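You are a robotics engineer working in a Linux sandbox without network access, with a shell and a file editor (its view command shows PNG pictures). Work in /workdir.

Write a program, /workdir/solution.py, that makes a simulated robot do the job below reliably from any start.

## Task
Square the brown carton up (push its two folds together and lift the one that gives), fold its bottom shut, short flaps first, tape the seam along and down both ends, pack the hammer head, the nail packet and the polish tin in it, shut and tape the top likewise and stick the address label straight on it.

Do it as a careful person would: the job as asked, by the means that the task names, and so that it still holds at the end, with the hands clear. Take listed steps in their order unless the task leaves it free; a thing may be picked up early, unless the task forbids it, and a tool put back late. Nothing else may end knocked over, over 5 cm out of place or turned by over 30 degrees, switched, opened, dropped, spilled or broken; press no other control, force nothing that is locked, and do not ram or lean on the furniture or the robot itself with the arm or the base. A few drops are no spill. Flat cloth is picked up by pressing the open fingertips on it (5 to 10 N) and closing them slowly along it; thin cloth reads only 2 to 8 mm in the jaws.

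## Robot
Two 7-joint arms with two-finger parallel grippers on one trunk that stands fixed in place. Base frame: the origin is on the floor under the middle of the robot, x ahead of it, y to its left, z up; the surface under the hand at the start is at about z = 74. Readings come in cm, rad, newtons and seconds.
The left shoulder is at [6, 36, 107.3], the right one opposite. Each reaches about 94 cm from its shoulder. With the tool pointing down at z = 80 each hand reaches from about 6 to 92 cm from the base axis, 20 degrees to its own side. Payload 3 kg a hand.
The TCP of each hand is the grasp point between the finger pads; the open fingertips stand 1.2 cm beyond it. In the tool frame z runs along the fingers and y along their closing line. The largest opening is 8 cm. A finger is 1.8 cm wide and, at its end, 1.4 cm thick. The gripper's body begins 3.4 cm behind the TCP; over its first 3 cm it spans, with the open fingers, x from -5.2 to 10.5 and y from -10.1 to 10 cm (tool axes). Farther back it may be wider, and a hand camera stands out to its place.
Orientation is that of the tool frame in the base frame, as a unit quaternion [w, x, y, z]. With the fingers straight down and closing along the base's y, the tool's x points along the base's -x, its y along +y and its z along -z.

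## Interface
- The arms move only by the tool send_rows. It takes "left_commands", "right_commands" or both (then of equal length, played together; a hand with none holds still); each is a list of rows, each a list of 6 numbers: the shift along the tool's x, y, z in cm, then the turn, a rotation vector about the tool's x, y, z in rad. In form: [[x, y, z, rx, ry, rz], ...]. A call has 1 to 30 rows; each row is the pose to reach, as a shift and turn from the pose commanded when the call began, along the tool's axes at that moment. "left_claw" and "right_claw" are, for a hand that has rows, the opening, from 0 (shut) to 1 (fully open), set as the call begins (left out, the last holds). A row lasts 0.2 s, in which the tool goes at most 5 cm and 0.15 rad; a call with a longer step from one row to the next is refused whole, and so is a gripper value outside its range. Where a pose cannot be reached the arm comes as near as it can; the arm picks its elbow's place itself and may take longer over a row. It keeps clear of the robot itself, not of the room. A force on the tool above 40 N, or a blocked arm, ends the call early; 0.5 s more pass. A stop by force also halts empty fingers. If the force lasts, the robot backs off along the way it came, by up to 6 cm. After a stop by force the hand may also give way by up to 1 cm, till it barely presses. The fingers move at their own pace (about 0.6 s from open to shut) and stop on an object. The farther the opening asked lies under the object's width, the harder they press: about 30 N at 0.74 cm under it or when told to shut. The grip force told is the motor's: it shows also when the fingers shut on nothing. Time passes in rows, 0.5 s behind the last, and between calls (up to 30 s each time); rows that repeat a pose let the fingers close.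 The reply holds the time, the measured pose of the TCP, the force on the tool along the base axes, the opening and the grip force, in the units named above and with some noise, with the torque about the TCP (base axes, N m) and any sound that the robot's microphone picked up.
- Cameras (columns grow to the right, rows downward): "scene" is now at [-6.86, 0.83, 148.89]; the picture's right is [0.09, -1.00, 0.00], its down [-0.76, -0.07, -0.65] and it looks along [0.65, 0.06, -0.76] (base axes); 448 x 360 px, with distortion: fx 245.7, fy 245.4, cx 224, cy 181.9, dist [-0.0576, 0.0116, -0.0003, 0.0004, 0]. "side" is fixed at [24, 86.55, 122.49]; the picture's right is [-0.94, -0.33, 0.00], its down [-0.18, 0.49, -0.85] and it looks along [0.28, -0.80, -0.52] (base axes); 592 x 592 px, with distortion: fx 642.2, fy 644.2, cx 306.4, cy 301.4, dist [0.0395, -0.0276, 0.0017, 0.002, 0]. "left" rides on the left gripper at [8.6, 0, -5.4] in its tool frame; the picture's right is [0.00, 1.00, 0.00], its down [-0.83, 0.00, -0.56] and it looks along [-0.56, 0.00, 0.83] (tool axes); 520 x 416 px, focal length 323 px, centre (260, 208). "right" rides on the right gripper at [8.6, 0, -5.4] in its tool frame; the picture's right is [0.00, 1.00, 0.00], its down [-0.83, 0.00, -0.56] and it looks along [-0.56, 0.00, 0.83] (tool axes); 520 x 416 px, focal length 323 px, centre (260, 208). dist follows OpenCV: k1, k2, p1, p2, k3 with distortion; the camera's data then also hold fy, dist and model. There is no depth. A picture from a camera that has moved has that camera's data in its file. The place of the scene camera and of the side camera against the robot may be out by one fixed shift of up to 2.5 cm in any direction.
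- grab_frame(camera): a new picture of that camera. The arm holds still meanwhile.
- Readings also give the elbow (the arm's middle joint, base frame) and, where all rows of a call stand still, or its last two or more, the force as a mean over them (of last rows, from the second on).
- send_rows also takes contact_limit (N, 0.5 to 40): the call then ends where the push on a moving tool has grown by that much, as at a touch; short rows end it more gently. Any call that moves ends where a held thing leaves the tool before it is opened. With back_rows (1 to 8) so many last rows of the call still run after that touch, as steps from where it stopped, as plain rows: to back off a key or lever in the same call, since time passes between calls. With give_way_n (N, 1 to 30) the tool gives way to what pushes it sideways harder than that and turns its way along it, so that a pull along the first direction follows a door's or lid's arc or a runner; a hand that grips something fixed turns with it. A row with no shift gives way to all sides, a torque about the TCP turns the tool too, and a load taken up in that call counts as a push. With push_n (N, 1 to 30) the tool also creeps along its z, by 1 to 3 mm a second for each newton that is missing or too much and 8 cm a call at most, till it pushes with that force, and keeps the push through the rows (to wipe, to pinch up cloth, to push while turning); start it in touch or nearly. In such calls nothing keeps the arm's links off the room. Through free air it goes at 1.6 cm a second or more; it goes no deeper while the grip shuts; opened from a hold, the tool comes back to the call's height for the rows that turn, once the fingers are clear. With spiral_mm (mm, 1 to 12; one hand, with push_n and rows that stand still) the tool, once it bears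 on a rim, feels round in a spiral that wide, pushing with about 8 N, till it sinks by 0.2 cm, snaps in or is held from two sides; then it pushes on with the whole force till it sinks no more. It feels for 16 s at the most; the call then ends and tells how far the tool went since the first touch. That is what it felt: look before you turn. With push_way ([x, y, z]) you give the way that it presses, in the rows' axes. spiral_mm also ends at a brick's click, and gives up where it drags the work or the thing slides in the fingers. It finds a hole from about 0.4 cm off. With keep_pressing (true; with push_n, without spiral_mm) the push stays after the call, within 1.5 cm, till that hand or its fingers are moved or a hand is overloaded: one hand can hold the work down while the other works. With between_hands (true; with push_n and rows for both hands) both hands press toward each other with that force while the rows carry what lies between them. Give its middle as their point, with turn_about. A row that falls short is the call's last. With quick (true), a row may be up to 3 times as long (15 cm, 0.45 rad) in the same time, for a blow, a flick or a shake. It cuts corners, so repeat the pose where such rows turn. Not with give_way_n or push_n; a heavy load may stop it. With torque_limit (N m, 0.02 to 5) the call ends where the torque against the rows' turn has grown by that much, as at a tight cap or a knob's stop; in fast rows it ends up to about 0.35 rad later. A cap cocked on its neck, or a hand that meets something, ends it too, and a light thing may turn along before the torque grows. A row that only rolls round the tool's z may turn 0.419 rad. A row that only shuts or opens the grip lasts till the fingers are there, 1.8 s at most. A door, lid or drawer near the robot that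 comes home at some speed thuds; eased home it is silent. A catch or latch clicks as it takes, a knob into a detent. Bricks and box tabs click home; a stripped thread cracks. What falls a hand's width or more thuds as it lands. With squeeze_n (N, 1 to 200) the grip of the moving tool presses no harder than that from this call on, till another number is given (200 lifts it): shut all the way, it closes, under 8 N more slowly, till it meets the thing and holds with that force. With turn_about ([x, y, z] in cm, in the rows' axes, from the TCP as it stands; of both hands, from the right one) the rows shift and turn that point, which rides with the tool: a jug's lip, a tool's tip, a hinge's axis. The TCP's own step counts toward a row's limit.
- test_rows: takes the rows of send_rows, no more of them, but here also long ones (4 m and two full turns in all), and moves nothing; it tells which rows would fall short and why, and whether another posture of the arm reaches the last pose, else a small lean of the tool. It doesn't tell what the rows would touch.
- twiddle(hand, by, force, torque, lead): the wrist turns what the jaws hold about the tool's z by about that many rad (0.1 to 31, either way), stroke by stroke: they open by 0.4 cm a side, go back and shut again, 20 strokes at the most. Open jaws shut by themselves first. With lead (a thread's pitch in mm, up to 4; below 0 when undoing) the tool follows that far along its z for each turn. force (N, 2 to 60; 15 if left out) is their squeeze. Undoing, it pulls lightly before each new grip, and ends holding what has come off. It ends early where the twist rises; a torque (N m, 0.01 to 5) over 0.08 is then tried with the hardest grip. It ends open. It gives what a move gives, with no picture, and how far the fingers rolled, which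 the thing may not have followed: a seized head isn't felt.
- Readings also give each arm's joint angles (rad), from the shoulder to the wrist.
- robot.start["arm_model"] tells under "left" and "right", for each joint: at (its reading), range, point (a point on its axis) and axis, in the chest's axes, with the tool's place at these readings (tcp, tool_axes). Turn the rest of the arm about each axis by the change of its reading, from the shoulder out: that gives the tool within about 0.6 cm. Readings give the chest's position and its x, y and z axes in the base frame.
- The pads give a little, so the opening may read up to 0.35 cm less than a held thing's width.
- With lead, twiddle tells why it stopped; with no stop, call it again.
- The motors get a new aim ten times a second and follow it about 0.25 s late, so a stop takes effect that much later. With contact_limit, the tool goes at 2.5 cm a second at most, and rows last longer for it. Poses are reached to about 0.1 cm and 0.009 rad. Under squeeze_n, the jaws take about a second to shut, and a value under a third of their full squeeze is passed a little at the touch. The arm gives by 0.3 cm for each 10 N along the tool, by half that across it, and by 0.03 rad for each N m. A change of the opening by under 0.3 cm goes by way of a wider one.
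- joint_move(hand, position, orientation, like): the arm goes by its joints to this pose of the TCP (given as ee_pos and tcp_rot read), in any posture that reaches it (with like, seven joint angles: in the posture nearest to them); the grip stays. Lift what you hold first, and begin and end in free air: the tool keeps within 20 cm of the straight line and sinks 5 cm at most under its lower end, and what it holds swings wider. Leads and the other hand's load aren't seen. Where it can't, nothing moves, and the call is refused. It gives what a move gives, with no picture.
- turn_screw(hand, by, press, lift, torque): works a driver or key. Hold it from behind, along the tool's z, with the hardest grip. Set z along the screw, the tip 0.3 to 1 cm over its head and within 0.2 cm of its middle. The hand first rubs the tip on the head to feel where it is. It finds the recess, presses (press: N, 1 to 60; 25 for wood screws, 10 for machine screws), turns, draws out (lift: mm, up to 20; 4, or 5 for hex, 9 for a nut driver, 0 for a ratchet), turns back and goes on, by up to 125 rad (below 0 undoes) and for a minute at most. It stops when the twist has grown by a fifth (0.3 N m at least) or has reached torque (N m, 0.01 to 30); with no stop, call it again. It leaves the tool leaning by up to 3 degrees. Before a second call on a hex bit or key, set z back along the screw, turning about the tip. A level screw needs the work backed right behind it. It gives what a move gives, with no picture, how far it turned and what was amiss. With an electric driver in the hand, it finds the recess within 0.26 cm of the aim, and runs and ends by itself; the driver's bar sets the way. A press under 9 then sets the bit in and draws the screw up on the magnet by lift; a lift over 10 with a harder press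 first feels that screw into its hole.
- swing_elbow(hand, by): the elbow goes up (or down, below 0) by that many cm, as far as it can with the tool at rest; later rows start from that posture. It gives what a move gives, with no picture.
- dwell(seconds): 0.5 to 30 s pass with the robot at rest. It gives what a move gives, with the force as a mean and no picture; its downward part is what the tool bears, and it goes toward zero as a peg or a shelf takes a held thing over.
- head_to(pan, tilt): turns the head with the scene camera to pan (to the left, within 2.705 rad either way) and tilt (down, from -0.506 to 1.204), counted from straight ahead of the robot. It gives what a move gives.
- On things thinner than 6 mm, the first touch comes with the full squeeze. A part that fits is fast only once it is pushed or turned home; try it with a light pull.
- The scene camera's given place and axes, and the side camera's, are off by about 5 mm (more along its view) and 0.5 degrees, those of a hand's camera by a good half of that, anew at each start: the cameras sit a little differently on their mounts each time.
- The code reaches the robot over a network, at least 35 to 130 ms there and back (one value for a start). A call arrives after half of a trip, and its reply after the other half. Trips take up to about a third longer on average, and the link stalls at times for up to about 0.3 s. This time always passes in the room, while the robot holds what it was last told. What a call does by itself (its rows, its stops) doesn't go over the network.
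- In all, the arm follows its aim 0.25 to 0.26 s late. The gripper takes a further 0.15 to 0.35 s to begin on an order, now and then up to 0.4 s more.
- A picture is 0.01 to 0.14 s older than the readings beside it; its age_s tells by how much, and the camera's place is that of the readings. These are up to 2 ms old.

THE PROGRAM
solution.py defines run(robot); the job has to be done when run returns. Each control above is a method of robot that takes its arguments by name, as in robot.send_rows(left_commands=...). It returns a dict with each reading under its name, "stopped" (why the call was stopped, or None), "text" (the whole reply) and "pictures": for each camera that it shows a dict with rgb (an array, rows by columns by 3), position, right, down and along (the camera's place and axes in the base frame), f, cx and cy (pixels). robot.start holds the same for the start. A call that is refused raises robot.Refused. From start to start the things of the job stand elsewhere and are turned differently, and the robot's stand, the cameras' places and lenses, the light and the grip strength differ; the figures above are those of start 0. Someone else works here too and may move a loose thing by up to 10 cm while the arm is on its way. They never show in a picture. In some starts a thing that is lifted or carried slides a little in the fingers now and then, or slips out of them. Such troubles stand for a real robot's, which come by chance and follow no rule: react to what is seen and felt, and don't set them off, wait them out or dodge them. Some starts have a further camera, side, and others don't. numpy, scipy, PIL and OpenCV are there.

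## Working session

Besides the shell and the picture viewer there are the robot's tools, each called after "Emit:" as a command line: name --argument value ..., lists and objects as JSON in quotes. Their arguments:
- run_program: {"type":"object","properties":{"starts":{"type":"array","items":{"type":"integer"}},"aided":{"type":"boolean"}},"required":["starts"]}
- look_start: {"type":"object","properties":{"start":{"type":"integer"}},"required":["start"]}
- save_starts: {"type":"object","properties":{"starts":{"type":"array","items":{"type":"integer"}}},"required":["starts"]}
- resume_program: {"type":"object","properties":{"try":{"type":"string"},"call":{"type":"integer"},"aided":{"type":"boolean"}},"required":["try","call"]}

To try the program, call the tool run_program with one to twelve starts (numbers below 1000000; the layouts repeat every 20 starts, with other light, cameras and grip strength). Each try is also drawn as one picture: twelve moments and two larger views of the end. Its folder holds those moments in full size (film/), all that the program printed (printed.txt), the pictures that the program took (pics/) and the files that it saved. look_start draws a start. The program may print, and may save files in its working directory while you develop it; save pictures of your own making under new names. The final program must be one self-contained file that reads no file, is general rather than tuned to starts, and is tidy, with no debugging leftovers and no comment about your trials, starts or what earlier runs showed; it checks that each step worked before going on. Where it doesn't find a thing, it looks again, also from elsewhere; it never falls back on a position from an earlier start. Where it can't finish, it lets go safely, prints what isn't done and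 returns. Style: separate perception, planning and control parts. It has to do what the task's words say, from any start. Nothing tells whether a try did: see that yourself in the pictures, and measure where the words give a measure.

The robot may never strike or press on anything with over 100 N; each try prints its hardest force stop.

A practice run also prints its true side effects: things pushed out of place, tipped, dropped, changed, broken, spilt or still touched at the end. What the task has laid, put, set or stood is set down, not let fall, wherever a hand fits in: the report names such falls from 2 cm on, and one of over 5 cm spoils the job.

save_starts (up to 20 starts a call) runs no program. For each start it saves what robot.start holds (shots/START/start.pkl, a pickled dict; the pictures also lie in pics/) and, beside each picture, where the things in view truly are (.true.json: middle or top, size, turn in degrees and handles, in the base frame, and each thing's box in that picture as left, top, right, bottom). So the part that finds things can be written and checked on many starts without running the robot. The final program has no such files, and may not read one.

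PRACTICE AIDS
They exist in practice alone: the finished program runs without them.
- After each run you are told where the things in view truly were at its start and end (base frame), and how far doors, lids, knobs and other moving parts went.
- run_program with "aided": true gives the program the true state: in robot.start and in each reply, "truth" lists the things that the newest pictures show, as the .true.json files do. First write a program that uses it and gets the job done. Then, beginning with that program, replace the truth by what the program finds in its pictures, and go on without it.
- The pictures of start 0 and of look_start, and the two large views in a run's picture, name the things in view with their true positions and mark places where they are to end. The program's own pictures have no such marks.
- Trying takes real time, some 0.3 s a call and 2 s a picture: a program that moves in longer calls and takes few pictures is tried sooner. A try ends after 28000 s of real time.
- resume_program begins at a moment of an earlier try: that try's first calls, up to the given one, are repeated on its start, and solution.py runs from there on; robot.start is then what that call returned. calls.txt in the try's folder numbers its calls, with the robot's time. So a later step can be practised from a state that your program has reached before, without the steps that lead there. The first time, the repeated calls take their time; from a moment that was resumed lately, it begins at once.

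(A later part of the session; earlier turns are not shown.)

Emit:
resume_program --try "049_start3" --call 138 --aided true

```text
start 3: the program ran to its end; ended at 553 s after 54 calls; force stops 0; side effects: none; picture: runs/053_start3/film.png
truly, at the start (base frame, cm): brown carton middle [53.9, 8.7, 74.2], turned -58.0 degrees; hammer head middle [56.1, 37.5, 75.5], turned 76.0 degrees; brown carton inside top [50.5, 6.6, 81.3], turned -58.0 degrees; nail packet middle [43.3, 29.8, 75.4], turned -48.0 degrees; polish tin middle [42.1, -49.7, 75.6], turned -179.0 degrees; address label middle [62.7, 34.2, 81.5], turned -90.0 degrees; label feeder middle [66.5, 34.3, 77.7], turned -90.0 degrees; brown carton left top flap middle [58.8, 15.3, 74.8], turned to 0.0 degrees (shut 90.0, open 0.0); brown carton back bottom flap middle [54.3, -7.5, 75.1], turned to 0.0 degrees (shut 90.0, open 0.0); brown carton right bottom flap middle [56.3, -9.8, 74.4], turned to -0.0 degrees (shut 90.0, open 0.0); brown carton front top flap middle [60.8, 13.0, 74.2], turned to 0.0 degrees (shut 90.0, open 0.0); brown carton back wall middle [61.3, -3.2, 75.1], turned to 178.0 degrees (shut 90.0, open 0.0); brown carton left wall middle [52.3, 11.2, 74.8], turned to 2.0 degrees (shut 90.0, open 0.0); red tape gun middle [57.4, -26.6, 76.9], turned 10.0 degrees; brown carton right wall middle [62.9, -5.8, 74.4], turned to 2.0 degrees (shut 90.0, open 0.0); brown carton front bottom flap middle [47.0, 4.4, 74.2], turned to 0.0 degrees (shut 90.0, open 0.0)
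truly, at the end (base frame, cm): brown carton middle [51.6, -1.4, 85.6], turned 1.0 degrees; hammer head middle [56.1, 37.5, 75.5], turned 76.0 degrees; brown carton inside top [51.4, 5.8, 89.6], turned 1.0 degrees; nail packet middle [46.8, 35.8, 75.4], turned -48.0 degrees; polish tin middle [42.1, -49.7, 75.6], turned -179.0 degrees; address label middle [62.7, 34.2, 81.5], turned -90.0 degrees; brown carton left bottom flap middle [45.0, 5.6, 89.5], turned to 95.7 degrees (shut 90.0, open 0.0); brown carton back bottom flap middle [51.9, 9.4, 90.2], turned to 90.5 degrees (shut 90.0, open 0.0); brown carton left wall middle [41.5, 5.6, 85.6], turned to 87.7 degrees (shut 90.0, open 0.0); brown carton front bottom flap middle [51.5, 2.2, 90.2], turned to 90.4 degrees (shut 90.0, open 0.0); brown carton back wall middle [51.8, 13.0, 85.6], turned to 92.3 degrees (shut 90.0, open 0.0); brown carton right bottom flap middle [58.3, 6.1, 89.5], turned to 95.7 degrees (shut 90.0, open 0.0); brown carton left top flap middle [41.5, 5.6, 77.9], turned to 0.2 degrees (shut 90.0, open 0.0); brown carton right wall middle [61.9, 6.0, 85.6], turned to 87.7 degrees (shut 90.0, open 0.0); brown carton back top flap middle [51.8, 12.9, 77.5], turned to 1.3 degrees (shut 90.0, open 0.0); brown carton front top flap middle [51.6, -1.3, 77.5], turned to 1.0 degrees (shut 90.0, open 0.0)
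truly, parts that move: brown carton left top flap turns from 90 (shut) to 0 (open) degrees: 0 at the start, 0 to 0.3 on the way, 0.2 at the end; brown carton back bottom flap turns from 90 (shut) to 0 (open) degrees: 0 at the start, -0.2 to 90.5 on the way, 90.5 at the end; brown carton right bottom flap turns from 90 (shut) to 0 (open) degrees: -0 at the start, -0 to 157.9 on the way, 95.7 at the end; brown carton front top flap turns from 90 (shut) to 0 (open) degrees: 0 at the start, 0 to 2.6 on the way, 1 at the end; brown carton back wall turns from 90 (shut) to 0 (open) degrees: 178 at the start, 45 to 178 on the way, 92.3 at the end; brown carton left wall turns from 90 (shut) to 0 (open) degrees: 2 at the start, 2 to 135 on the way, 87.7 at the end; brown carton right wall turns from 90 (shut) to 0 (open) degrees: 2 at the start, 2 to 135 on the way, 87.7 at the end; brown carton front bottom flap turns from 90 (shut) to 0 (open) degrees: 0 at the start, 0 to 90.6 on the way, 90.4 at the end
tape 1.0 [np.float64(4.5), np.float64(4.5)]
done 192
```

```bash
cd /workdir && ls && wc -l src/* && ps aux | grep dry | head; cat tmp/dry_a.txt | head -150
```

```text
bak
build.py
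dev
pics
runs
shots
solution.py
src
start0
tmp
  158 src/a_geometry.py
  175 src/b_models.py
  345 src/c_perception.py
  422 src/d_planning.py
   97 src/dev.py
  138 src/e_control.py
  595 src/f_job.py
 1930 total
agent     7403  0.0  0.0   4320  2672 ?        S    23:13   0:00 grep dry
1 [-5.  0.] site (44.0,14.0,2.5)(49.0,14.0,2.5) t=808s
    s3 L 0.10 j4+ turn_over:3
    s6 hands 0.94  tape_seam:6
    s13 hands 0.94  tape_seam:6
    s14 L 0.09 j4+ label:20 | fixed -0.10 l label:7 | links -1.11 l label:6
2 [ 5. -5.] site (49.0,9.0,-7.5)(54.0,9.0,-2.5) drag nail packet 7  t=818s
    s2 links -0.54 l square_up:17
    s6 hands 0.94  tape_seam:6
    s7 links 0.15 l turn_over:12
    s10 fixed 0.71 l take:2
    s13 hands 0.94  tape_seam:6
    s14 fixed -0.10 l label:7 | links -1.11 l label:6
4 [-5.  0.] site (42.0,12.0,0.0)(49.0,10.0,0.0) drag nail packet 3  t=817s
    s2 L -0.25 j7+ square_up:14
    s3 L 0.06 j4+ turn_over:3 | fixed 0.50 r turn_over:12
    s6 hands 0.94  tape_seam:6
    s10 fixed 0.50 l take:2
    s13 hands 0.94  tape_seam:6
    s14 L 0.11 j4+ label:20 | fixed -0.10 l label:7 | links -1.11 l label:6
6 [-10.   5.] site (50.0,18.0,0.0) drag nail packet 9 (48.0,16.0,10.0) t=827s
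    s2 fixed 0.98 l square_up:4 | links -1.85 l square_up:4
    s6 hands 0.94  tape_seam:6
    s9 links -0.90 l take:2
    s10 fixed 0.61 l take:2
    s13 hands 0.94  tape_seam:6
    s14 L -0.04 j4+ label:20 | fixed -0.10 l label:7 | links -1.11 l label:6
  EXC pack the nail packet TypeError('cannot unpack non-iterable NoneType object')
7 [ -5. -10.] site (39.0,0.0,2.5)(41.0,9.0,5.0) t=430s
    s2 L 0.08 j4+ look_out:3
    s3 L 0.08 j4+ turn_over:3 | R 0.04 j4+ turn_over:3 | fixed 0.50 r turn_over:12
    s6 L 0.05 j4+ tape_seam:6 | R -0.07 j5+ tape_near_end:3 | hands 0.94  tape_seam:6
  EXC lay the flat carton in a free place TypeError('cannot unpack non-iterable NoneType object')
8 [5. 0.] site (48.0,15.0,-2.5) t=8s
9 [0. 0.] site (43.0,14.0,-5.0)(53.0,13.0,2.5) drag hammer head 3  t=823s
    s6 hands 0.94  tape_seam:6
    s10 fixed 0.53 l take:2 | links 0.00 l take:3
    s13 hands 0.94  tape_seam:6
    s14 fixed -0.10 l label:7 | links -1.11 l label:6
  EXC lay the flat carton in a free place TypeError('cannot unpack non-iterable NoneType object')
10 [15. -5.] site (58.0,14.0,2.5) t=8s
11 [ -5. -10.] site (49.0,3.0,0.0)(50.0,5.0,-2.5) drag nail packet 3  t=834s
    s2 links -0.55 l square_up:3
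    s6 R 0.09 j4+ tape_near_end:3 | hands 0.94  tape_seam:6
    s7 links -0.16 l turn_over:12
    s10 fixed 0.66 l take:2
    s13 hands 0.94  tape_seam:6
    s14 fixed -0.10 l label:7 | links -1.11 l label:6
```

```bash
cd /workdir && cat src/a_geometry.py src/b_models.py
```

```text
"""Square up, tape, fill, shut and label a carton with two arms.

Lengths are in cm, forces in N, and angles in degrees unless a name says otherwise. A pose is a pair
(position of the TCP, matrix whose columns are the tool's axes). The parts of this file are geometry,
models, perception, planning, control and the job itself.
"""
import contextlib
import itertools
from dataclasses import dataclass, replace

import cv2
import numpy as np
from scipy import optimize
from scipy.spatial import ConvexHull
from scipy.spatial.transform import Rotation

# ======================================================================================================
# Geometry
# ======================================================================================================

EX, EY, EZ = np.eye(3)
SIDE = {'left': 1, 'right': -1}
TIP_REACH = 1.2         # the fingertips stand this far beyond the TCP
TIP_HALF = 0.9          # half a finger's width
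FINGER = 1.4            # a finger's thickness
FULL_OPENING = 8.0


def vec(*values):
    return np.array(values, float)


def unit(v):
    return np.asarray(v, float) / np.linalg.norm(v, axis=-1, keepdims=True)


def sin(degrees):
    return np.sin(np.radians(degrees))


def cos(degrees):
    return np.cos(np.radians(degrees))


def bearing(v):
    return np.degrees(np.arctan2(v[1], v[0]))


def wrap(degrees, period=360.0):
    """The equivalent angle nearest to zero."""
    return (degrees + period / 2) % period - period / 2


def rot(axis, degrees):
    return Rotation.from_rotvec(np.radians(degrees) * np.asarray(axis, float)).as_matrix()


def rotation_between(first, second):
    """Rotation vector (rad), in the first orientation's axes, that leads to the second."""
    return Rotation.from_matrix(first.T @ second).as_rotvec()


def tool_axes(z, x):
    z = unit(z)
    x = unit(x - z * (x @ z))
    return np.column_stack([x, np.cross(z, x), z])


def upright(yaw=0.0):
    """Fingers straight down; at yaw 0 they close along y and the camera is on the robot's side."""
    return rot(EZ, yaw) @ tool_axes(-EZ, -EX)


def lean(toward, degrees, camera_ahead):
    """Fingers tilted from the vertical toward a level direction, closing across that direction."""
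    x = toward * cos(degrees) + EZ * sin(degrees)
    return tool_axes(toward * sin(degrees) - EZ * cos(degrees), x if camera_ahead else -x)


def tilt_and_yaw(axes):
    """The tilt (rotation vector, degrees) and the yaw for which axes = rot(tilt, 1) @ upright(yaw)."""
    across = np.cross(-EZ, axes[:, 2])
    size = np.linalg.norm(across)
    tilt = across / (size + 1e-12) * np.degrees(np.arctan2(size, -axes[2, 2]))
    return tilt, bearing(-rot(tilt, -1.0) @ axes[:, 0])


def tip_at(point, axes, edge=0.0, reach=TIP_REACH):
    """Pose that puts the fingertips' middle, or their edge at tool x = edge, at a point."""
    return np.asarray(point, float) - axes @ vec(edge, 0, reach), axes


def shifted(pose, by):
    return pose[0] + np.asarray(by, float), pose[1]


def between(first, second, share):
    turn = Rotation.from_rotvec(share * rotation_between(first[1], second[1])).as_matrix()
    return first[0] + (second[0] - first[0]) * share, first[1] @ turn


def steps_needed(first, second, step, swing):
    """The number of steps from one pose to another, if none is longer than a step (cm) or a swing (rad)."""
    distance, turn = np.linalg.norm(second[0] - first[0]), np.linalg.norm(rotation_between(first[1], second[1]))
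    return int(np.ceil(max(distance / step, turn / swing) - 1e-6))


def filled_in(way, step, swing):
    return way[:1] + [between(*pair, share) for pair in zip(way, way[1:])
                      for share in np.linspace(0, 1, 1 + steps_needed(*pair, step, swing))[1:]]


def together(*moments):
    """Each hand's list of poses, from moments that give a pose by hand."""
    return {hand: [moment[hand] for moment in moments] for hand in moments[0]}


@dataclass(frozen=True, eq=False)
class Frame:
    """A place and a turn about the vertical."""
    origin: np.ndarray
    yaw: float = 0.0

    @property
    def axes(self):
        c, s = cos(self.yaw), sin(self.yaw)
        return np.array([[c, -s, 0], [s, c, 0], [0, 0, 1]])

    def to_base(self, points):
        return self.origin + np.asarray(points, float) @ self.axes.T

    def to_local(self, points):
        return (np.asarray(points, float) - self.origin) @ self.axes

    def pose(self, local):
        return self.to_base(local[0]), self.axes @ local[1]

    def local_pose(self, pose):
        return self.to_local(pose[0]), self.axes.T @ pose[1]

    def place(self, parts):
        return [self.to_base(part) for part in parts]

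    def moved(self, by=(0, 0, 0), turn=0.0):
        return Frame(self.to_base(by), self.yaw + turn)

    def toward(self, other, share):
        return Frame(self.origin + (other.origin - self.origin) * share, self.yaw + (other.yaw - self.yaw) * share)

    def nearest_turn(self, other, period):
        """This frame, turned by whole periods to come nearest to another."""
        return Frame(self.origin, other.yaw + wrap(self.yaw - other.yaw, period))

    def gap(self, other):
        return np.linalg.norm((other.origin - self.origin)[:2])


BASE = Frame(np.zeros(3))


# ======================================================================================================
# Models: a part is the corners of a convex solid, in a frame that stands on the table under its thing
# ======================================================================================================

TABLE_HEIGHT = 74.0
SHOULDER = {hand: vec(6, 36 * side, 107.3) for hand, side in SIDE.items()}
CAMERA_AT, CAMERA_TILT = vec(8.6, 0, -5.4), 34.2


def box(xs, ys, zs):
    return np.array(list(itertools.product(xs, ys, zs)), float)


def prism(outline, zs):
    return np.array([(x, y, z) for x, y in outline for z in zs], float)


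def cylinder(x, y, radius, zs):
    return prism([(x + radius * cos(a), y + radius * sin(a)) for a in range(0, 360, 15)], zs)


def hand_boxes(opening):
    """Fingers, body, motor, camera and wrist, in the tool frame."""
    inner = opening / 2
    fingers = [box((-TIP_HALF, TIP_HALF), (side * inner, side * (inner + thickness)), zs)
               for side in (1, -1) for thickness, zs in ((FINGER, (-1, TIP_REACH)), (2.9, (-3.4, -1)))]
    return fingers + [box((-2.7, 2.7), (-10.2, 10.2), (-10, -3.4)), box((-5.2, -2.7), (-1.7, 1.7), (-7.8, -4.2)),
                      box((7.5, 11.2), (-2.2, 2.2), (-8, -4.7)), box((-4.2, 4.2), (-4.2, 4.2), (-20, -10.5))]


def hand_parts(pose, opening):
    return [pose[0] + part @ pose[1].T for part in hand_boxes(opening)]


class Arm:
    """Foretells the joints of an arm, which follow the tool with the least turning, for many cases at once."""

    EASY = vec(0.0, -0.3, 0.0, 2.3, 0.0, 1.05, -0.7)
    LEVER = 30.0            # cm that a radian of the tool's turn counts for
    STRETCHED = 0.8         # rad of the elbow, below which the arm is too straight to be guided well
    WRIST_RADIUS = 6.0

    def __init__(self, model, chest):
        self.rest, self.range = vec(*model['at']), np.array(model['range'])
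        self.range[3, 0] = self.STRETCHED
        self.points, self.axes = np.array(model['point']) + chest, unit(model['axis'])
        self.tool = vec(*model['tcp']) + chest, np.array(model['tool_axes']).T

    def rehearse(self, frames, way):
        """For a way given in each of some frames: the least room (rad) that the joints keep, and the wrist's places."""
        origins, turns = np.array([frame.origin for frame in frames]), np.array([frame.axes for frame in frames])
        heading = bearing((origins + turns @ way[0][0] - self.points[0]).T)
        yaw = tilt_and_yaw(way[0][1])[1] + np.array([frame.yaw for frame in frames])
        joints = np.tile(self.EASY, (len(frames), 1))
        joints[:, [0, 6]] = np.radians([heading, heading - yaw]).T * self.axes[0, 2]
        joints[:, 6] = self.EASY[6] + wrap(joints[:, 6] - self.EASY[6], 2 * np.pi)
        room, wrists = np.full(len(frames), np.inf), []
        for position, axes in filled_in(way, 4.0, 0.15):
            joints, wrist, arrived = self._follow(joints, origins + turns @ position, turns @ axes, 8 if wrists else 30)
            free = np.minimum(joints - self.range[:, 0], self.range[:, 1] - joints).min(axis=1)
            room = np.minimum(room, np.where(arrived, free, -1.0))
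            wrists.append(wrist)
        return room, np.array(wrists)

    def _follow(self, joints, positions, axes, steps):
        """The joints and the wrist after some steps toward poses, and whether the tool is there."""
        joints, wrist, away = joints.copy(), np.zeros((len(joints), 3)), np.ones(len(joints), bool)
        while steps and away.any():
            position, turn, jacobian, wrist[away] = self._chain(joints[away])
            twist = Rotation.from_matrix(axes[away] @ turn.transpose(0, 2, 1)).as_rotvec()
            error = np.hstack([positions[away] - position, self.LEVER * twist])
            pull = np.linalg.solve(jacobian @ jacobian.transpose(0, 2, 1) + 2 * np.eye(6), error[:, :, None])
            change = (jacobian.transpose(0, 2, 1) @ pull)[:, :, 0]
            joints[away] += change * 0.2 / np.maximum(np.abs(change).max(axis=1, keepdims=True), 0.2)
            away[away] = np.linalg.norm(error, axis=1) > 0.25
            steps -= 1
        return joints, wrist, ~away

    def _chain(self, joints):
        """The TCP, the tool's axes, the Jacobian and the wrist."""
        turn, shift, points, axes = np.tile(np.eye(3), (len(joints), 1, 1)), 0, [], []
        for point, axis, angles in zip(self.points, self.axes, (joints - self.rest).T):
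            points.append(turn @ point + shift)
            axes.append(turn @ axis)
            turn = turn @ Rotation.from_rotvec(angles[:, None] * axis).as_matrix()
            shift = points[-1] - turn @ point
        position, axes = turn @ self.tool[0] + shift, np.stack(axes, axis=2)
        levers = np.cross(axes, position[:, :, None] - np.stack(points, axis=2), axis=1)
        return position, turn @ self.tool[1], np.concatenate([levers, self.LEVER * axes], axis=1), points[5]


@dataclass(frozen=True, eq=False)
class Thing:
    name: str
    colour: str
    parts: tuple            # the parts that show this colour
    period: float           # the turn after which it looks the same
    others: tuple = ()

    @property
    def bulk(self):
        return self.parts + self.others

    @property
    def size(self):
        return np.ptp(np.vstack(self.parts), axis=0)


HAMMER = Thing('hammer head', 'grey', (prism([(-4.75, -1.5), (1.4, -1.5), (4.75, -0.35), (4.75, 0.35), (1.4, 1.5), (-4.75, 1.5)], (0, 3)),), 360)
PACKET = Thing('nail packet', 'blue', (box((-4, 4), (-2.25, 2.25), (0, 2.8)),), 180)
TIN = Thing('polish tin', 'red', (cylinder(0, 0, 2.7, (0, 3.2)),), 1)
GUN = Thing('tape gun', 'red', (box((-15.3, -2.6), (-2.7, -0.6), (1.3, 4.5)), cylinder(3.8, 0.95, 5.35, (0.5, 5.5))), 360,
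            (box((-3.5, 8.5), (-3.5, 2.5), (0, 0.5)), box((8.5, 15.4), (-6.3, -1.0), (0, 5.8))))
FEEDER = Thing('label feeder', 'grey', (box((-5.3, 5.7), (-5.9, 5.9), (0, 7.4)),), 90, (box((-8.4, -5), (-4, 4), (6.8, 7.5)),))
LABEL = Thing('address label', 'white', (box((-4.55, 4.55), (-2.9, 2.9), (0, 0.01)),), 180)
LEAFLET = Thing('leaflet', 'white', (np.array([(x, y, z) for x, z in ((0, 0.5), (16, 28.5), (20, 0)) for y in (-20.6, 20.6)]),), 360)
ITEMS = (HAMMER, PACKET, TIN)

FEEDER_TOP, LABEL_ON_FEEDER = 7.5, -3.75
GUN_GRIP, GUN_HANDLE = vec(-3.8, -1.7, 2.9), 2.2
ROLLER, ROLLER_RADIUS = vec(14.15, -5.05, 2.9), 1.2

# The carton. Flat or lying, its frame has x along the folds, the bottom toward -x and the short upper panel toward +y.
# Standing, x runs along the seam. A flap's angle is 0 in line with its wall and 90 when shut.
LENGTH, WIDTH, FLAP, CARD = 20.0, 14.0, 7.0, 0.35
END, FLANK = LENGTH / 2 + CARD, WIDTH / 2 + CARD
TUBE_HALF, FLAT_HALF = 11.6, (LENGTH + WIDTH) / 2
FLAT = Thing('brown carton', 'card', (box((-TUBE_HALF, TUBE_HALF), (-3, FLAT_HALF), (0, 0.35)),
                                      box((-TUBE_HALF, TUBE_HALF), (-FLAT_HALF, 3), (0.9, 1.25)),
                                      box((-11.2, 11.2), (-FLAT_HALF, FLAT_HALF), (0.2, 0.9))), 180)


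SHUT = (90, 90, 90)


@dataclass(frozen=True)
class Stance:
    """Heights on the standing carton."""
    middle: float
    short_hinge: float
    long_hinge: float
    top: float


BOTTOM_UP, UPRIGHT = (Stance(middle, middle + 4.22, middle + 4.62, middle + 4.75) for middle in (TUBE_HALF, 4.75))


def flap_axes(outward, angle):
    """Direction from a flap's hinge to its edge, and the normal of its outer face."""
    return EZ * cos(angle) - outward * sin(angle), outward * cos(angle) + EZ * sin(angle)


@dataclass(frozen=True, eq=False)
class Carton:
    """The opened carton: lying (no stance; bends = angle of its walls) or standing (bends = left, right, short flaps)."""
    frame: Frame
    bends: tuple
    stance: Stance = None

    @property
    def bulk(self):
        if self.stance is None:
            run, rise = WIDTH * cos(self.bends[0]) / 2, WIDTH * sin(self.bends[0]) + 0.7
            return self.frame.place([np.vstack([box((-11.4, 11.4), (shift - 10.25, shift + 10.25), (z,)) for shift, z in ((run, 0), (-run, rise))])])
        left, right, short = self.bends
        parts = [box((-END, END), (-FLANK, FLANK), (0, self.stance.long_hinge))]
        flaps = [(side * EY, angle, WIDTH, LENGTH, self.stance.long_hinge) for side, angle in ((1, left), (-1, right))]
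        flaps += [(side * EX, short, LENGTH, WIDTH - CARD, self.stance.short_hinge) for side in (1, -1)]
        for outward, angle, apart, span, height in flaps:
            along, normal = flap_axes(outward, angle)
            corners = box((0, FLAP), (0, CARD), (-span / 2, span / 2)) @ np.array([along, normal, np.cross(EZ, outward)])
            parts.append(corners + outward * apart / 2 + EZ * height)
        return self.frame.place(parts)
```

```bash
cd /workdir && cat tmp/dry_b.txt; cat src/c_perception.py
```

```text
12 [-10.  -5.] site (44.0,4.0,-2.5)(45.0,5.0,-2.5) drag nail packet 3  t=827s
    s2 L -0.23 j7+ square_up:14 | fixed -0.63 l square_up:4 | links -2.11 l square_up:4
    s3 fixed 0.50 r turn_over:12 | links -0.17 l turn_over:3
    s6 R -0.01 j5+ tape_near_end:3 | hands 0.94  tape_seam:6
    s7 links -0.26 l turn_over:12
    s10 L -0.42 j1+ pack:19 | fixed 0.88 l drag:8 | links -1.00 l take:3
    s13 hands 0.94  tape_seam:6 | fixed -0.46 l fold_long_flaps:10 | R 0.05 j5+ tape_near_end:3 | gun 0.96  tape_far_end:3
    s14 L 0.04 j4+ label:5 | fixed -0.10 l label:7 | links -1.11 l label:6
13 [-10. -10.] site (52.0,0.0,-2.5)(48.0,1.0,-7.5) drag nail packet 5  t=836s
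    s1 fixed 0.70 l slide:6
    s2 fixed -0.31 r square_up:4 | links -1.01 l square_up:3
    s3 fixed 0.87 r turn_over:3 | links -0.07 l turn_over:3
    s6 R -0.22 j5+ tape_near_end:3 | hands 0.94  tape_seam:6
    s10 L 0.07 j1+ look_out:3 | fixed 0.85 l drag:10
    s13 hands 0.94  tape_seam:6 | R 0.03 j5+ tape_near_end:3 | gun 0.75  tape_far_end:3
    s14 L -0.02 j4+ label:5 | fixed -0.10 l label:7 | links -1.11 l label:6
14 [-5. -5.] site (49.0,9.0,0.0)(50.0,10.0,0.0) drag hammer head 3  drag nail packet 3  t=835s
    s2 L 0.10 j7+ square_up:14 | links -0.25 l square_up:17
    s6 hands 0.94  tape_seam:6
    s11 R 0.09 j4+ take:1
    s13 hands 0.94  tape_seam:6
    s14 fixed -0.10 l label:7 | links -1.11 l label:6
15 [-10. -10.] site (50.0,3.0,0.0) drag hammer head 5 (47.0,6.0,-2.5) drag nail packet 3  t=857s
    s2 links -0.44 l square_up:17
    s6 R 0.06 j5+ tape_near_end:3 | hands 0.94  tape_seam:6
    s13 hands 0.94  tape_seam:6 | R 0.12 j5+ tape_near_end:3
    s14 L 0.12 j4+ label:20 | fixed -0.10 l label:7 | links -1.11 l label:6
16 [ -5. -10.] site (45.0,5.0,2.5)(51.0,6.0,-5.0) t=824s
    s2 L -0.28 j7+ square_up:14
    s6 R 0.09 j5+ tape_near_end:3 | hands 0.94  tape_seam:6
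    s7 links 0.14 l turn_over:12
    s13 hands 0.94  tape_seam:6
    s14 fixed -0.10 l label:7 | links -1.11 l label:6
17 [-10.  -5.] site (45.0,9.0,-2.5) drag nail packet 19 (48.0,9.0,0.0) t=828s
    s2 L 0.06 j3+ look_out:3
    s6 hands 0.94  tape_seam:6
    s9 L 0.09 j4+ take:1
    s13 hands 0.94  tape_seam:6
    s14 L -0.02 j3+ label:20 | fixed -0.10 l label:7 | links -1.11 l label:6
  EXC lay the flat carton in a free place TypeError('cannot unpack non-iterable NoneType object')
18 [0. 0.] site (45.0,21.0,0.0) t=8s
19 [-10. -10.] site (45.0,3.0,2.5)(45.0,9.0,2.5) drag hammer head 3  drag polish tin 5  t=834s
    s2 L -0.15 j7+ square_up:14 | fixed 1.00 l square_up:4 | links -0.54 l square_up:17
    s6 R 0.08 j5+ tape_near_end:3 | hands 0.94  tape_seam:6
    s7 fixed 0.84 l turn_over:12 | links -0.26 l turn_over:11
    s9 fixed 0.80 l take:2 | links 0.45 l drag:9
    s11 R 0.12 j4+ pack:18
    s13 hands 0.94  tape_seam:6 | fixed 0.19 l fold_long_flaps:10
    s14 L -0.02 j4+ label:20 | fixed -0.10 l label:7 | links -1.11 l label:6
3 [  0. -10.] site (45.0,6.0,0.0) drag nail packet 7 (54.0,4.0,-7.5) drag hammer head 9  t=851s
    s2 L -0.07 j7+ square_up:14
    s6 hands 0.94  tape_seam:6
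    s9 L -0.39 j7- drag:10 | fixed 0.88 l drag:8 | links 0.30 l take:3
    s13 hands 0.94  tape_seam:6
    s14 fixed -0.10 l label:7 | links -1.11 l label:6
5 [5. 5.] site (47.0,20.0,0.0)(54.0,17.0,2.5) drag hammer head 5  drag nail packet 3  t=839s
    s6 hands 0.94  tape_seam:6
    s9 fixed 0.92 l take:2
    s10 fixed 0.88 l drag:8 | links 0.38 l take:3
    s13 hands 0.94  tape_seam:6
    s14 fixed -0.10 l label:7 | links -1.11 l label:6


# ======================================================================================================
# Perception
# ======================================================================================================

@dataclass(frozen=True)
class View:
    """A hand camera's picture with the camera's place; the columns of axes are its right, down and along."""
    hand: str
    rgb: np.ndarray
    position: np.ndarray
    axes: np.ndarray
    focal: float
    centre: np.ndarray
    tint: np.ndarray = None     # log of red/green, green/blue and brightness, each against the table's
    valid: np.ndarray = None    # pixels that the fingers do not hide

    @staticmethod
    def of(hand, picture):
        axes = np.column_stack([picture[name] for name in ('right', 'down', 'along')])
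        return View(hand, picture['rgb'], vec(*picture['position']), Rotation.from_matrix(axes).as_matrix(),
                    picture['f'], vec(picture['cx'], picture['cy']) - 0.5)

    def remounted(self, mount):
        """The view with its camera shifted (cm) and turned (degrees) in its own axes."""
        return replace(self, position=self.position + self.axes @ mount[:3], axes=self.axes @ rot(mount[3:], 1.0))

    def project(self, points):
        local = (points - self.position) @ self.axes
        return self.centre + self.focal * local[..., :2] / np.maximum(local[..., 2:], 1.0)

    def rays(self, pixels):
        return unit(np.column_stack([(pixels - self.centre) / self.focal, np.ones(len(pixels))]) @ self.axes.T)

    def sample(self, image, points):
        """Values of an image where points (rows by columns by 3) are seen; zero outside the picture."""
        pixels = self.project(points).astype(np.float32)
        return cv2.remap(image.astype(np.float32), pixels[..., 0], pixels[..., 1], cv2.INTER_LINEAR)


def finger_free(shape):
    """Mask of the pixels that the open fingers leave free."""
    rows, columns = np.indices(shape[:2]) / vec(*shape[:2])[:, None, None]
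    return ((rows < 0.66) | (np.abs(columns - 0.5) < 0.19)).astype(np.float32)


def calibrate_mounts(views, table):
    """Shift and turn of each hand's camera on its mount, such that features seen twice line up."""
    sift = cv2.SIFT_create(nfeatures=1500, contrastThreshold=0.012)
    features = [sift.detectAndCompute(cv2.cvtColor(view.rgb, cv2.COLOR_RGB2GRAY), finger_free(view.rgb.shape).astype(np.uint8))
                for view in views]
    pairs = []
    for (i, (points_i, marks_i)), (j, (points_j, marks_j)) in itertools.combinations(enumerate(features), 2):
        if min(len(points_i), len(points_j)) < 2:
            continue
        matches = [m for m, second in cv2.BFMatcher().knnMatch(marks_i, marks_j, k=2) if m.distance < 0.8 * second.distance]
        if matches:
            pairs.append((i, j, np.array([points_i[m.queryIdx].pt for m in matches]) - 0.25,
                          np.array([points_j[m.trainIdx].pt for m in matches]) - 0.25))

    def misses(mounts):
        """For each match, by how much its two rays miss each other and at what height."""
        moved = [view.remounted(mounts[:6] if view.hand == 'left' else mounts[6:]) for view in views]
        gaps, heights = [], []
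        for i, j, pixels_i, pixels_j in pairs:
            first, second, offset = moved[i].rays(pixels_i), moved[j].rays(pixels_j), moved[j].position - moved[i].position
            normal = np.cross(first, second)
            size = np.linalg.norm(normal, axis=1) + 1e-9
            gaps.append(normal @ offset / size)
            heights.append(moved[i].position[2] + first[:, 2] * np.sum(np.cross(offset, second) * normal, axis=1) / size ** 2)
        return np.concatenate(gaps), np.concatenate(heights) - table

    mounts = np.zeros(12)
    if pairs:
        gaps, heights = misses(mounts)
        good = (np.abs(gaps) < 1.5) & (heights > -2.5) & (heights < 30)
        for scale in (0.3, 0.1, 0.05):
            mounts = optimize.least_squares(lambda m: np.r_[misses(m)[0][good], 0.15 * m], mounts, loss='cauchy', f_scale=scale).x
    return {'left': mounts[:6], 'right': mounts[6:]}


def log_colours(rgb):
    red, green, blue = np.log(cv2.GaussianBlur(rgb.astype(np.float32), (0, 0), 1.0) + 6).transpose(2, 0, 1)
    return np.dstack([red - green, green - blue, (red + green + blue) / 3])


def table_colour(views, table):
    """Log colour of the bare table: of the brown that one camera's views show there, the part that is less yellow than card."""
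    ahead = np.dstack([*np.meshgrid(np.arange(45.0, 65), np.arange(-50.0, 60)), np.full((110, 20), table)])
    colours = np.vstack([view.sample(log_colours(view.rgb), ahead)[view.sample(finger_free(view.rgb.shape), ahead) > 0.99]
                         for view in views])
    brown = colours[np.abs(colours[:, 0] - np.median(colours[:, 0])) < 0.07]
    return np.median(brown[np.abs(brown[:, 1] - np.percentile(brown[:, 1], 20)) < 0.04], axis=0)


class Cameras:
    """Knows how the hand cameras sit on their mounts and how the table looks to each."""

    def __init__(self, views, table):
        self.mounts = calibrate_mounts(views, table)
        self.table_colour = {hand: table_colour([view for view in views if view.hand == hand], table) for hand in SIDE}

    def develop(self, view):
        return replace(view.remounted(self.mounts[view.hand]), valid=finger_free(view.rgb.shape),
                       tint=log_colours(view.rgb) - self.table_colour[view.hand])


def ramp(values, against, certain):
    """Evidence that goes from -1 at one value to 1 at the other."""
    return np.clip(2 * (values - against) / (certain - against) - 1, -1, 1)


def evidence(view, colour):
    """How much each pixel speaks for a colour, from -1 to 1."""
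    redness, yellowness, lightness = view.tint.transpose(2, 0, 1)
    warmth = redness + yellowness
    grey = ramp(warmth, -0.06, -0.25)
    if colour == 'blue':
        values = np.minimum(grey, cv2.dilate(ramp(warmth, -0.56, -0.72), np.ones((61, 61))))
    elif colour == 'white':
        values = cv2.morphologyEx(np.minimum(grey, ramp(lightness, 0.0, 0.5)), cv2.MORPH_CLOSE, np.ones((9, 9)))
    else:
        values = {'grey': grey, 'wood': -grey, 'red': ramp(redness, 0.1, 0.3), 'card': ramp(yellowness, 0.015, 0.08),
                  'tape': ramp(yellowness, 0.3, 0.5)}[colour]
    return cv2.GaussianBlur(values.astype(np.float32), (0, 0), 1.2)


def fill_parts(shape, outlines):
    """Mask of the convex hulls of some sets of pixels."""
    mask = np.zeros(shape, np.uint8)
    for pixels in outlines:
        cv2.fillConvexPoly(mask, cv2.convexHull(np.rint(16 * np.clip(pixels, -2000, 2500)).astype(np.int32)), 1, shift=4)
    return mask


def silhouette(view, parts):
    return fill_parts(view.rgb.shape[:2], [view.project(part) for part in parts])


CELL = 0.5
PLAN = np.dstack(np.meshgrid(np.arange(10, 115, CELL), np.arange(-70, 85, CELL)))


def within(frame, reach):
    """The plan's cells near a frame."""
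    return np.linalg.norm(PLAN - frame.origin[:2], axis=2) < reach


def on_table(table):
    """The plan's cells inside the table's outline."""
    return fill_parts(PLAN.shape[:2], [(table[:, 0] - PLAN[0, 0]) / CELL]) > 0


def climb(score, guess, steps):
    """The parameters, from a guess on, at which a score is highest."""
    simplex = guess + np.vstack([np.zeros(len(guess)), np.diag(steps)])
    return optimize.minimize(lambda p: -score(p), guess, method='Nelder-Mead',
                             options={'initial_simplex': simplex, 'xatol': 0.02, 'fatol': np.inf, 'maxfev': 50 * len(guess)}).x


class Search:
    """Looks for a shape of one colour in some views, disregarding what other, known parts cover."""

    def __init__(self, views, colour, known=()):
        self.views = views
        self.weights = [view.valid * (1 - cv2.dilate(silhouette(view, known), np.ones((5, 5)))) for view in views]
        self.maps = [evidence(view, colour) * weight for view, weight in zip(views, self.weights)]

    def at(self, points):
        """The evidence at points (rows by columns by 3); zero where no view shows them."""
        total = sum(view.sample(values, points) for view, values in zip(self.views, self.maps))
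        return total / (0.3 + sum(view.sample(weight, points) for view, weight in zip(self.views, self.weights)))

    def plan(self, height):
        return self.at(np.dstack([PLAN, np.full(PLAN.shape[:2], height)])).astype(np.float32)

    def spot(self, parts, height, yaws, allowed):
        """The (x, y, yaw) among the allowed cells at which the parts' footprint stands out best at a height."""
        plan = self.plan(height)
        reach = int(np.linalg.norm(np.vstack(parts)[:, :2], axis=1).max() / CELL) + 5
        best, found = -np.inf, None
        for yaw in yaws:
            inside = fill_parts((2 * reach + 1,) * 2, [(part @ rot(EZ, yaw).T)[:, :2] / CELL + reach for part in parts]).astype(np.float32)
            around = cv2.dilate(inside, np.ones((9, 9))) - inside
            response = np.where(allowed, cv2.filter2D(plan, -1, inside / inside.sum() - around / around.sum()), -9)
            if response.max() > best:
                best, found = response.max(), vec(*PLAN[np.unravel_index(response.argmax(), response.shape)], yaw)
        return found

    def score(self, parts):
        return sum(np.vdot(silhouette(view, parts), values) for view, values in zip(self.views, self.maps))

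    def fit(self, model, guess, steps):
        """The parameters, from a guess on, at which a model's silhouette covers the most evidence."""
        for share in (1.0, 0.4, 0.15):
            guess = climb(lambda p: self.score(model(p)), guess, share * vec(*steps))
        return guess

    def contrast(self, parts):
        """Mean evidence inside the silhouette less that around it: near 2 for a perfect match."""
        sums = np.zeros((2, 2))
        for view, values, weight in zip(self.views, self.maps, self.weights):
            inside = silhouette(view, parts)
            for k, mask in enumerate((inside, cv2.dilate(inside, np.ones((21, 21))) - inside)):
                sums[k] += np.vdot(mask, values), np.vdot(mask, weight)
        inside, around = sums[:, 0] / (sums[:, 1] + 100)
        return inside - around


BOX_EDGES = np.array([(k, k | bit) for k in range(8) for bit in (1, 2, 4) if not k & bit])


def edge_pieces(boxes):
    """The first and the second ends of short pieces of some boxes' edges."""
    ends, shares = np.array(boxes)[:, BOX_EDGES].reshape(-1, 1, 2, 3), np.linspace(0.04, 0.96, 11)[:, None]
    points = ends[:, :, 0] + shares * (ends[:, :, 1] - ends[:, :, 0])
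    return np.stack([points[:, :-1], points[:, 1:]]).reshape(2, -1, 3)


def hidden(points, eye, boxes):
    """Which points some boxes hide from an eye."""
    covered = np.zeros(len(points), bool)
    for corners in boxes:
        inverse = np.linalg.inv(corners[[4, 2, 1]] - corners[0])
        crossings = (vec(0.01, 0.99)[:, None, None] - (eye - corners[0]) @ inverse) / ((points - eye) @ inverse + 1e-9)
        covered |= crossings.min(axis=0).max(axis=1) < np.minimum(crossings.max(axis=0).min(axis=1), 1)
    return covered


class Edges:
    """Tells how well the edges of some boxes, near a first place, lie on steps of brightness in views blurred by some pixels."""

    def __init__(self, views, boxes, known, blur):
        middles = edge_pieces(boxes).mean(axis=0)
        self.views = views
        self.slopes = [17 * np.hypot(blur, 1) * np.dstack(np.gradient(cv2.GaussianBlur(view.tint @ (0, -1, 1), (0, 0), blur))) for view in views]
        self.seen = [(view.sample(view.valid, middles[None])[0] > 0.99) & ~hidden(middles, view.position, [*boxes, *known]) for view in views]

    def score(self, boxes):
        """The share of the visible edges' length that shows."""
        pieces, shown, total = edge_pieces(boxes), 0, 1
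        for view, slopes, seen in zip(self.views, self.slopes, self.seen):
            if seen.any():
                runs, slope = np.subtract(*view.project(pieces[:, seen])), view.sample(slopes, pieces[:, seen].mean(axis=0)[None])[0]
                lengths = np.linalg.norm(runs, axis=1) + 1e-6
                shown += lengths @ np.tanh(np.abs((slope * runs) @ (1, -1)) / lengths)
                total += lengths.sum()
        return shown / total


GOOD_CONTRAST, GOOD_EDGES = 0.95, 0.5


def level_frame(parameters, level):
    return Frame(vec(*parameters[:2], level), wrap(parameters[2]))


def find_thing(thing, views, level, known, allowed):
    """The frame of a thing that stands on a level among the allowed cells, or None."""
    search = Search(views, thing.colour, known)
    if thing is LEAFLET:
        guess = search.spot(thing.parts, level, range(-30, 31, 10), allowed)
    else:
        guess = search.spot(thing.parts, level + thing.size[2], np.arange(0, thing.period, 8), allowed)

    def model(parameters):
        return level_frame(parameters, level).place(thing.parts)

    found = search.fit(model, guess, (1, 1, 5))
    return level_frame(found, level) if search.contrast(model(found)) > GOOD_CONTRAST else None


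def find_table(views, level):
    """Outline (x, y) of the part of the table that the views show."""
    wood = cv2.morphologyEx((Search(views, 'wood').plan(level) > 0.4).astype(np.uint8), cv2.MORPH_OPEN, np.ones((7, 7)))
    _, patches, stats, _ = cv2.connectedComponentsWithStats(wood)
    return cv2.convexHull(PLAN[patches == 1 + stats[1:, cv2.CC_STAT_AREA].argmax()].astype(np.float32))


def find_feeder(views, level, known, allowed):
    """The feeder's frame, with x along its label and away from the label's free end, or None."""
    body = find_thing(FEEDER, views, level, known, allowed)
    label = body and find_thing(LABEL, views, level + FEEDER_TOP, (), within(body, 6))
    if not label:
        return None
    yaw = label.yaw if label.to_local(body.origin)[0] > 0 else wrap(label.yaw + 180)
    return Frame(label.origin, yaw).moved((-LABEL_ON_FEEDER, 0, -FEEDER_TOP))


def find_flat(views, level, known, allowed, last=None):
    """The flat carton's frame, or None. Its last frame, or else the slots between its upper flaps, tell its ends apart."""
    frame = find_thing(FLAT, views, level, known, allowed)
    if frame is None:
        return None

    def slot_darkness(candidate):
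        strips = candidate.to_base(box(np.r_[-10.5:-5.4:0.5, 5.5:10.6:0.5], np.arange(1.5, 4.6, 0.15), (1.0,)).reshape(22, -1, 3))
        seen = [view.sample(view.tint[..., 2], strips).mean(axis=0) for view in views if view.sample(view.valid, strips).min() > 0.99]
        return np.mean([np.median(profile) - profile.min() for profile in seen]) if seen else 0.0

    frame = frame.nearest_turn(last, 180) if last else max((frame, Frame(frame.origin, wrap(frame.yaw + 180))), key=slot_darkness)
    search = Search(views, FLAT.colour, known)
    return level_frame(search.fit(lambda p: level_frame(p, level).place(FLAT.parts), vec(*frame.origin[:2], frame.yaw), (0.4, 0.4, 2)), level)


def fit_carton(views, guess, known):
    """The opened carton near a guess, and how well it fits. Its colour tells roughly where it is, and its edges exactly."""
    search, loose = Search(views, 'card', known), () if guess.bends == SHUT else guess.bends

    def carton(parameters):
        return replace(guess, frame=level_frame(parameters, guess.frame.origin[2]), bends=tuple(parameters[3:]) or guess.bends)

    def sharpened(parameters):
        def merit(p):
            return edges.score(carton(p).bulk) - 0.0015 * np.abs(p[3:] - loose).sum()

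        for blur in (5, 2.5, 1):
            edges = Edges(views, carton(parameters).bulk, known, blur)
            parameters = climb(merit, parameters, blur * np.r_[0.15, 0.15, 0.7, [3] * len(loose)])
        return merit(parameters), carton(parameters)

    place = vec(*guess.frame.origin[:2], guess.frame.yaw)
    rough = np.r_[search.fit(lambda p: carton(p).bulk, place, (3, 3, 8)), loose]
    starts = np.r_[place, loose], rough, search.fit(lambda p: carton(p).bulk, rough, (0.7, 0.7, 3) + (15,) * len(loose))
    return max(map(sharpened, starts), key=lambda fit: fit[0])


def find_carton(views, guesses, known):
    """The opened carton in whichever of some states fits best, or None."""
    merit, found = max((fit_carton(views, guess, known) for guess in guesses), key=lambda fit: fit[0])
    return found if merit > GOOD_EDGES else None


def measure_tape(views, carton):
    """The share of the seam that tape covers, and how far it runs down the far and the near end."""
    frame, top = carton.frame, carton.stance.top
    across = (-1.2, -0.6, 0.6, 1.2)
    seam = Search(views, 'tape').at(frame.to_base(box(np.arange(-9.5, 9.6, 0.5), across, (top,)).reshape(-1, 4, 3)))
    legs = []
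    for side in (1, -1):
        facing = [view for view in views if side * frame.to_local(view.position)[0] > END + 3]
        wall = frame.to_base(box((side * END,), across, top - np.arange(0.5, 4.6, 0.25)).reshape(4, -1, 3))
        legs.append(0.25 * (1 + np.sum(Search(facing, 'tape').at(wall).mean(axis=0) > 0)) if facing else 0.0)
    return np.mean(seam.mean(axis=1) > 0), legs
```

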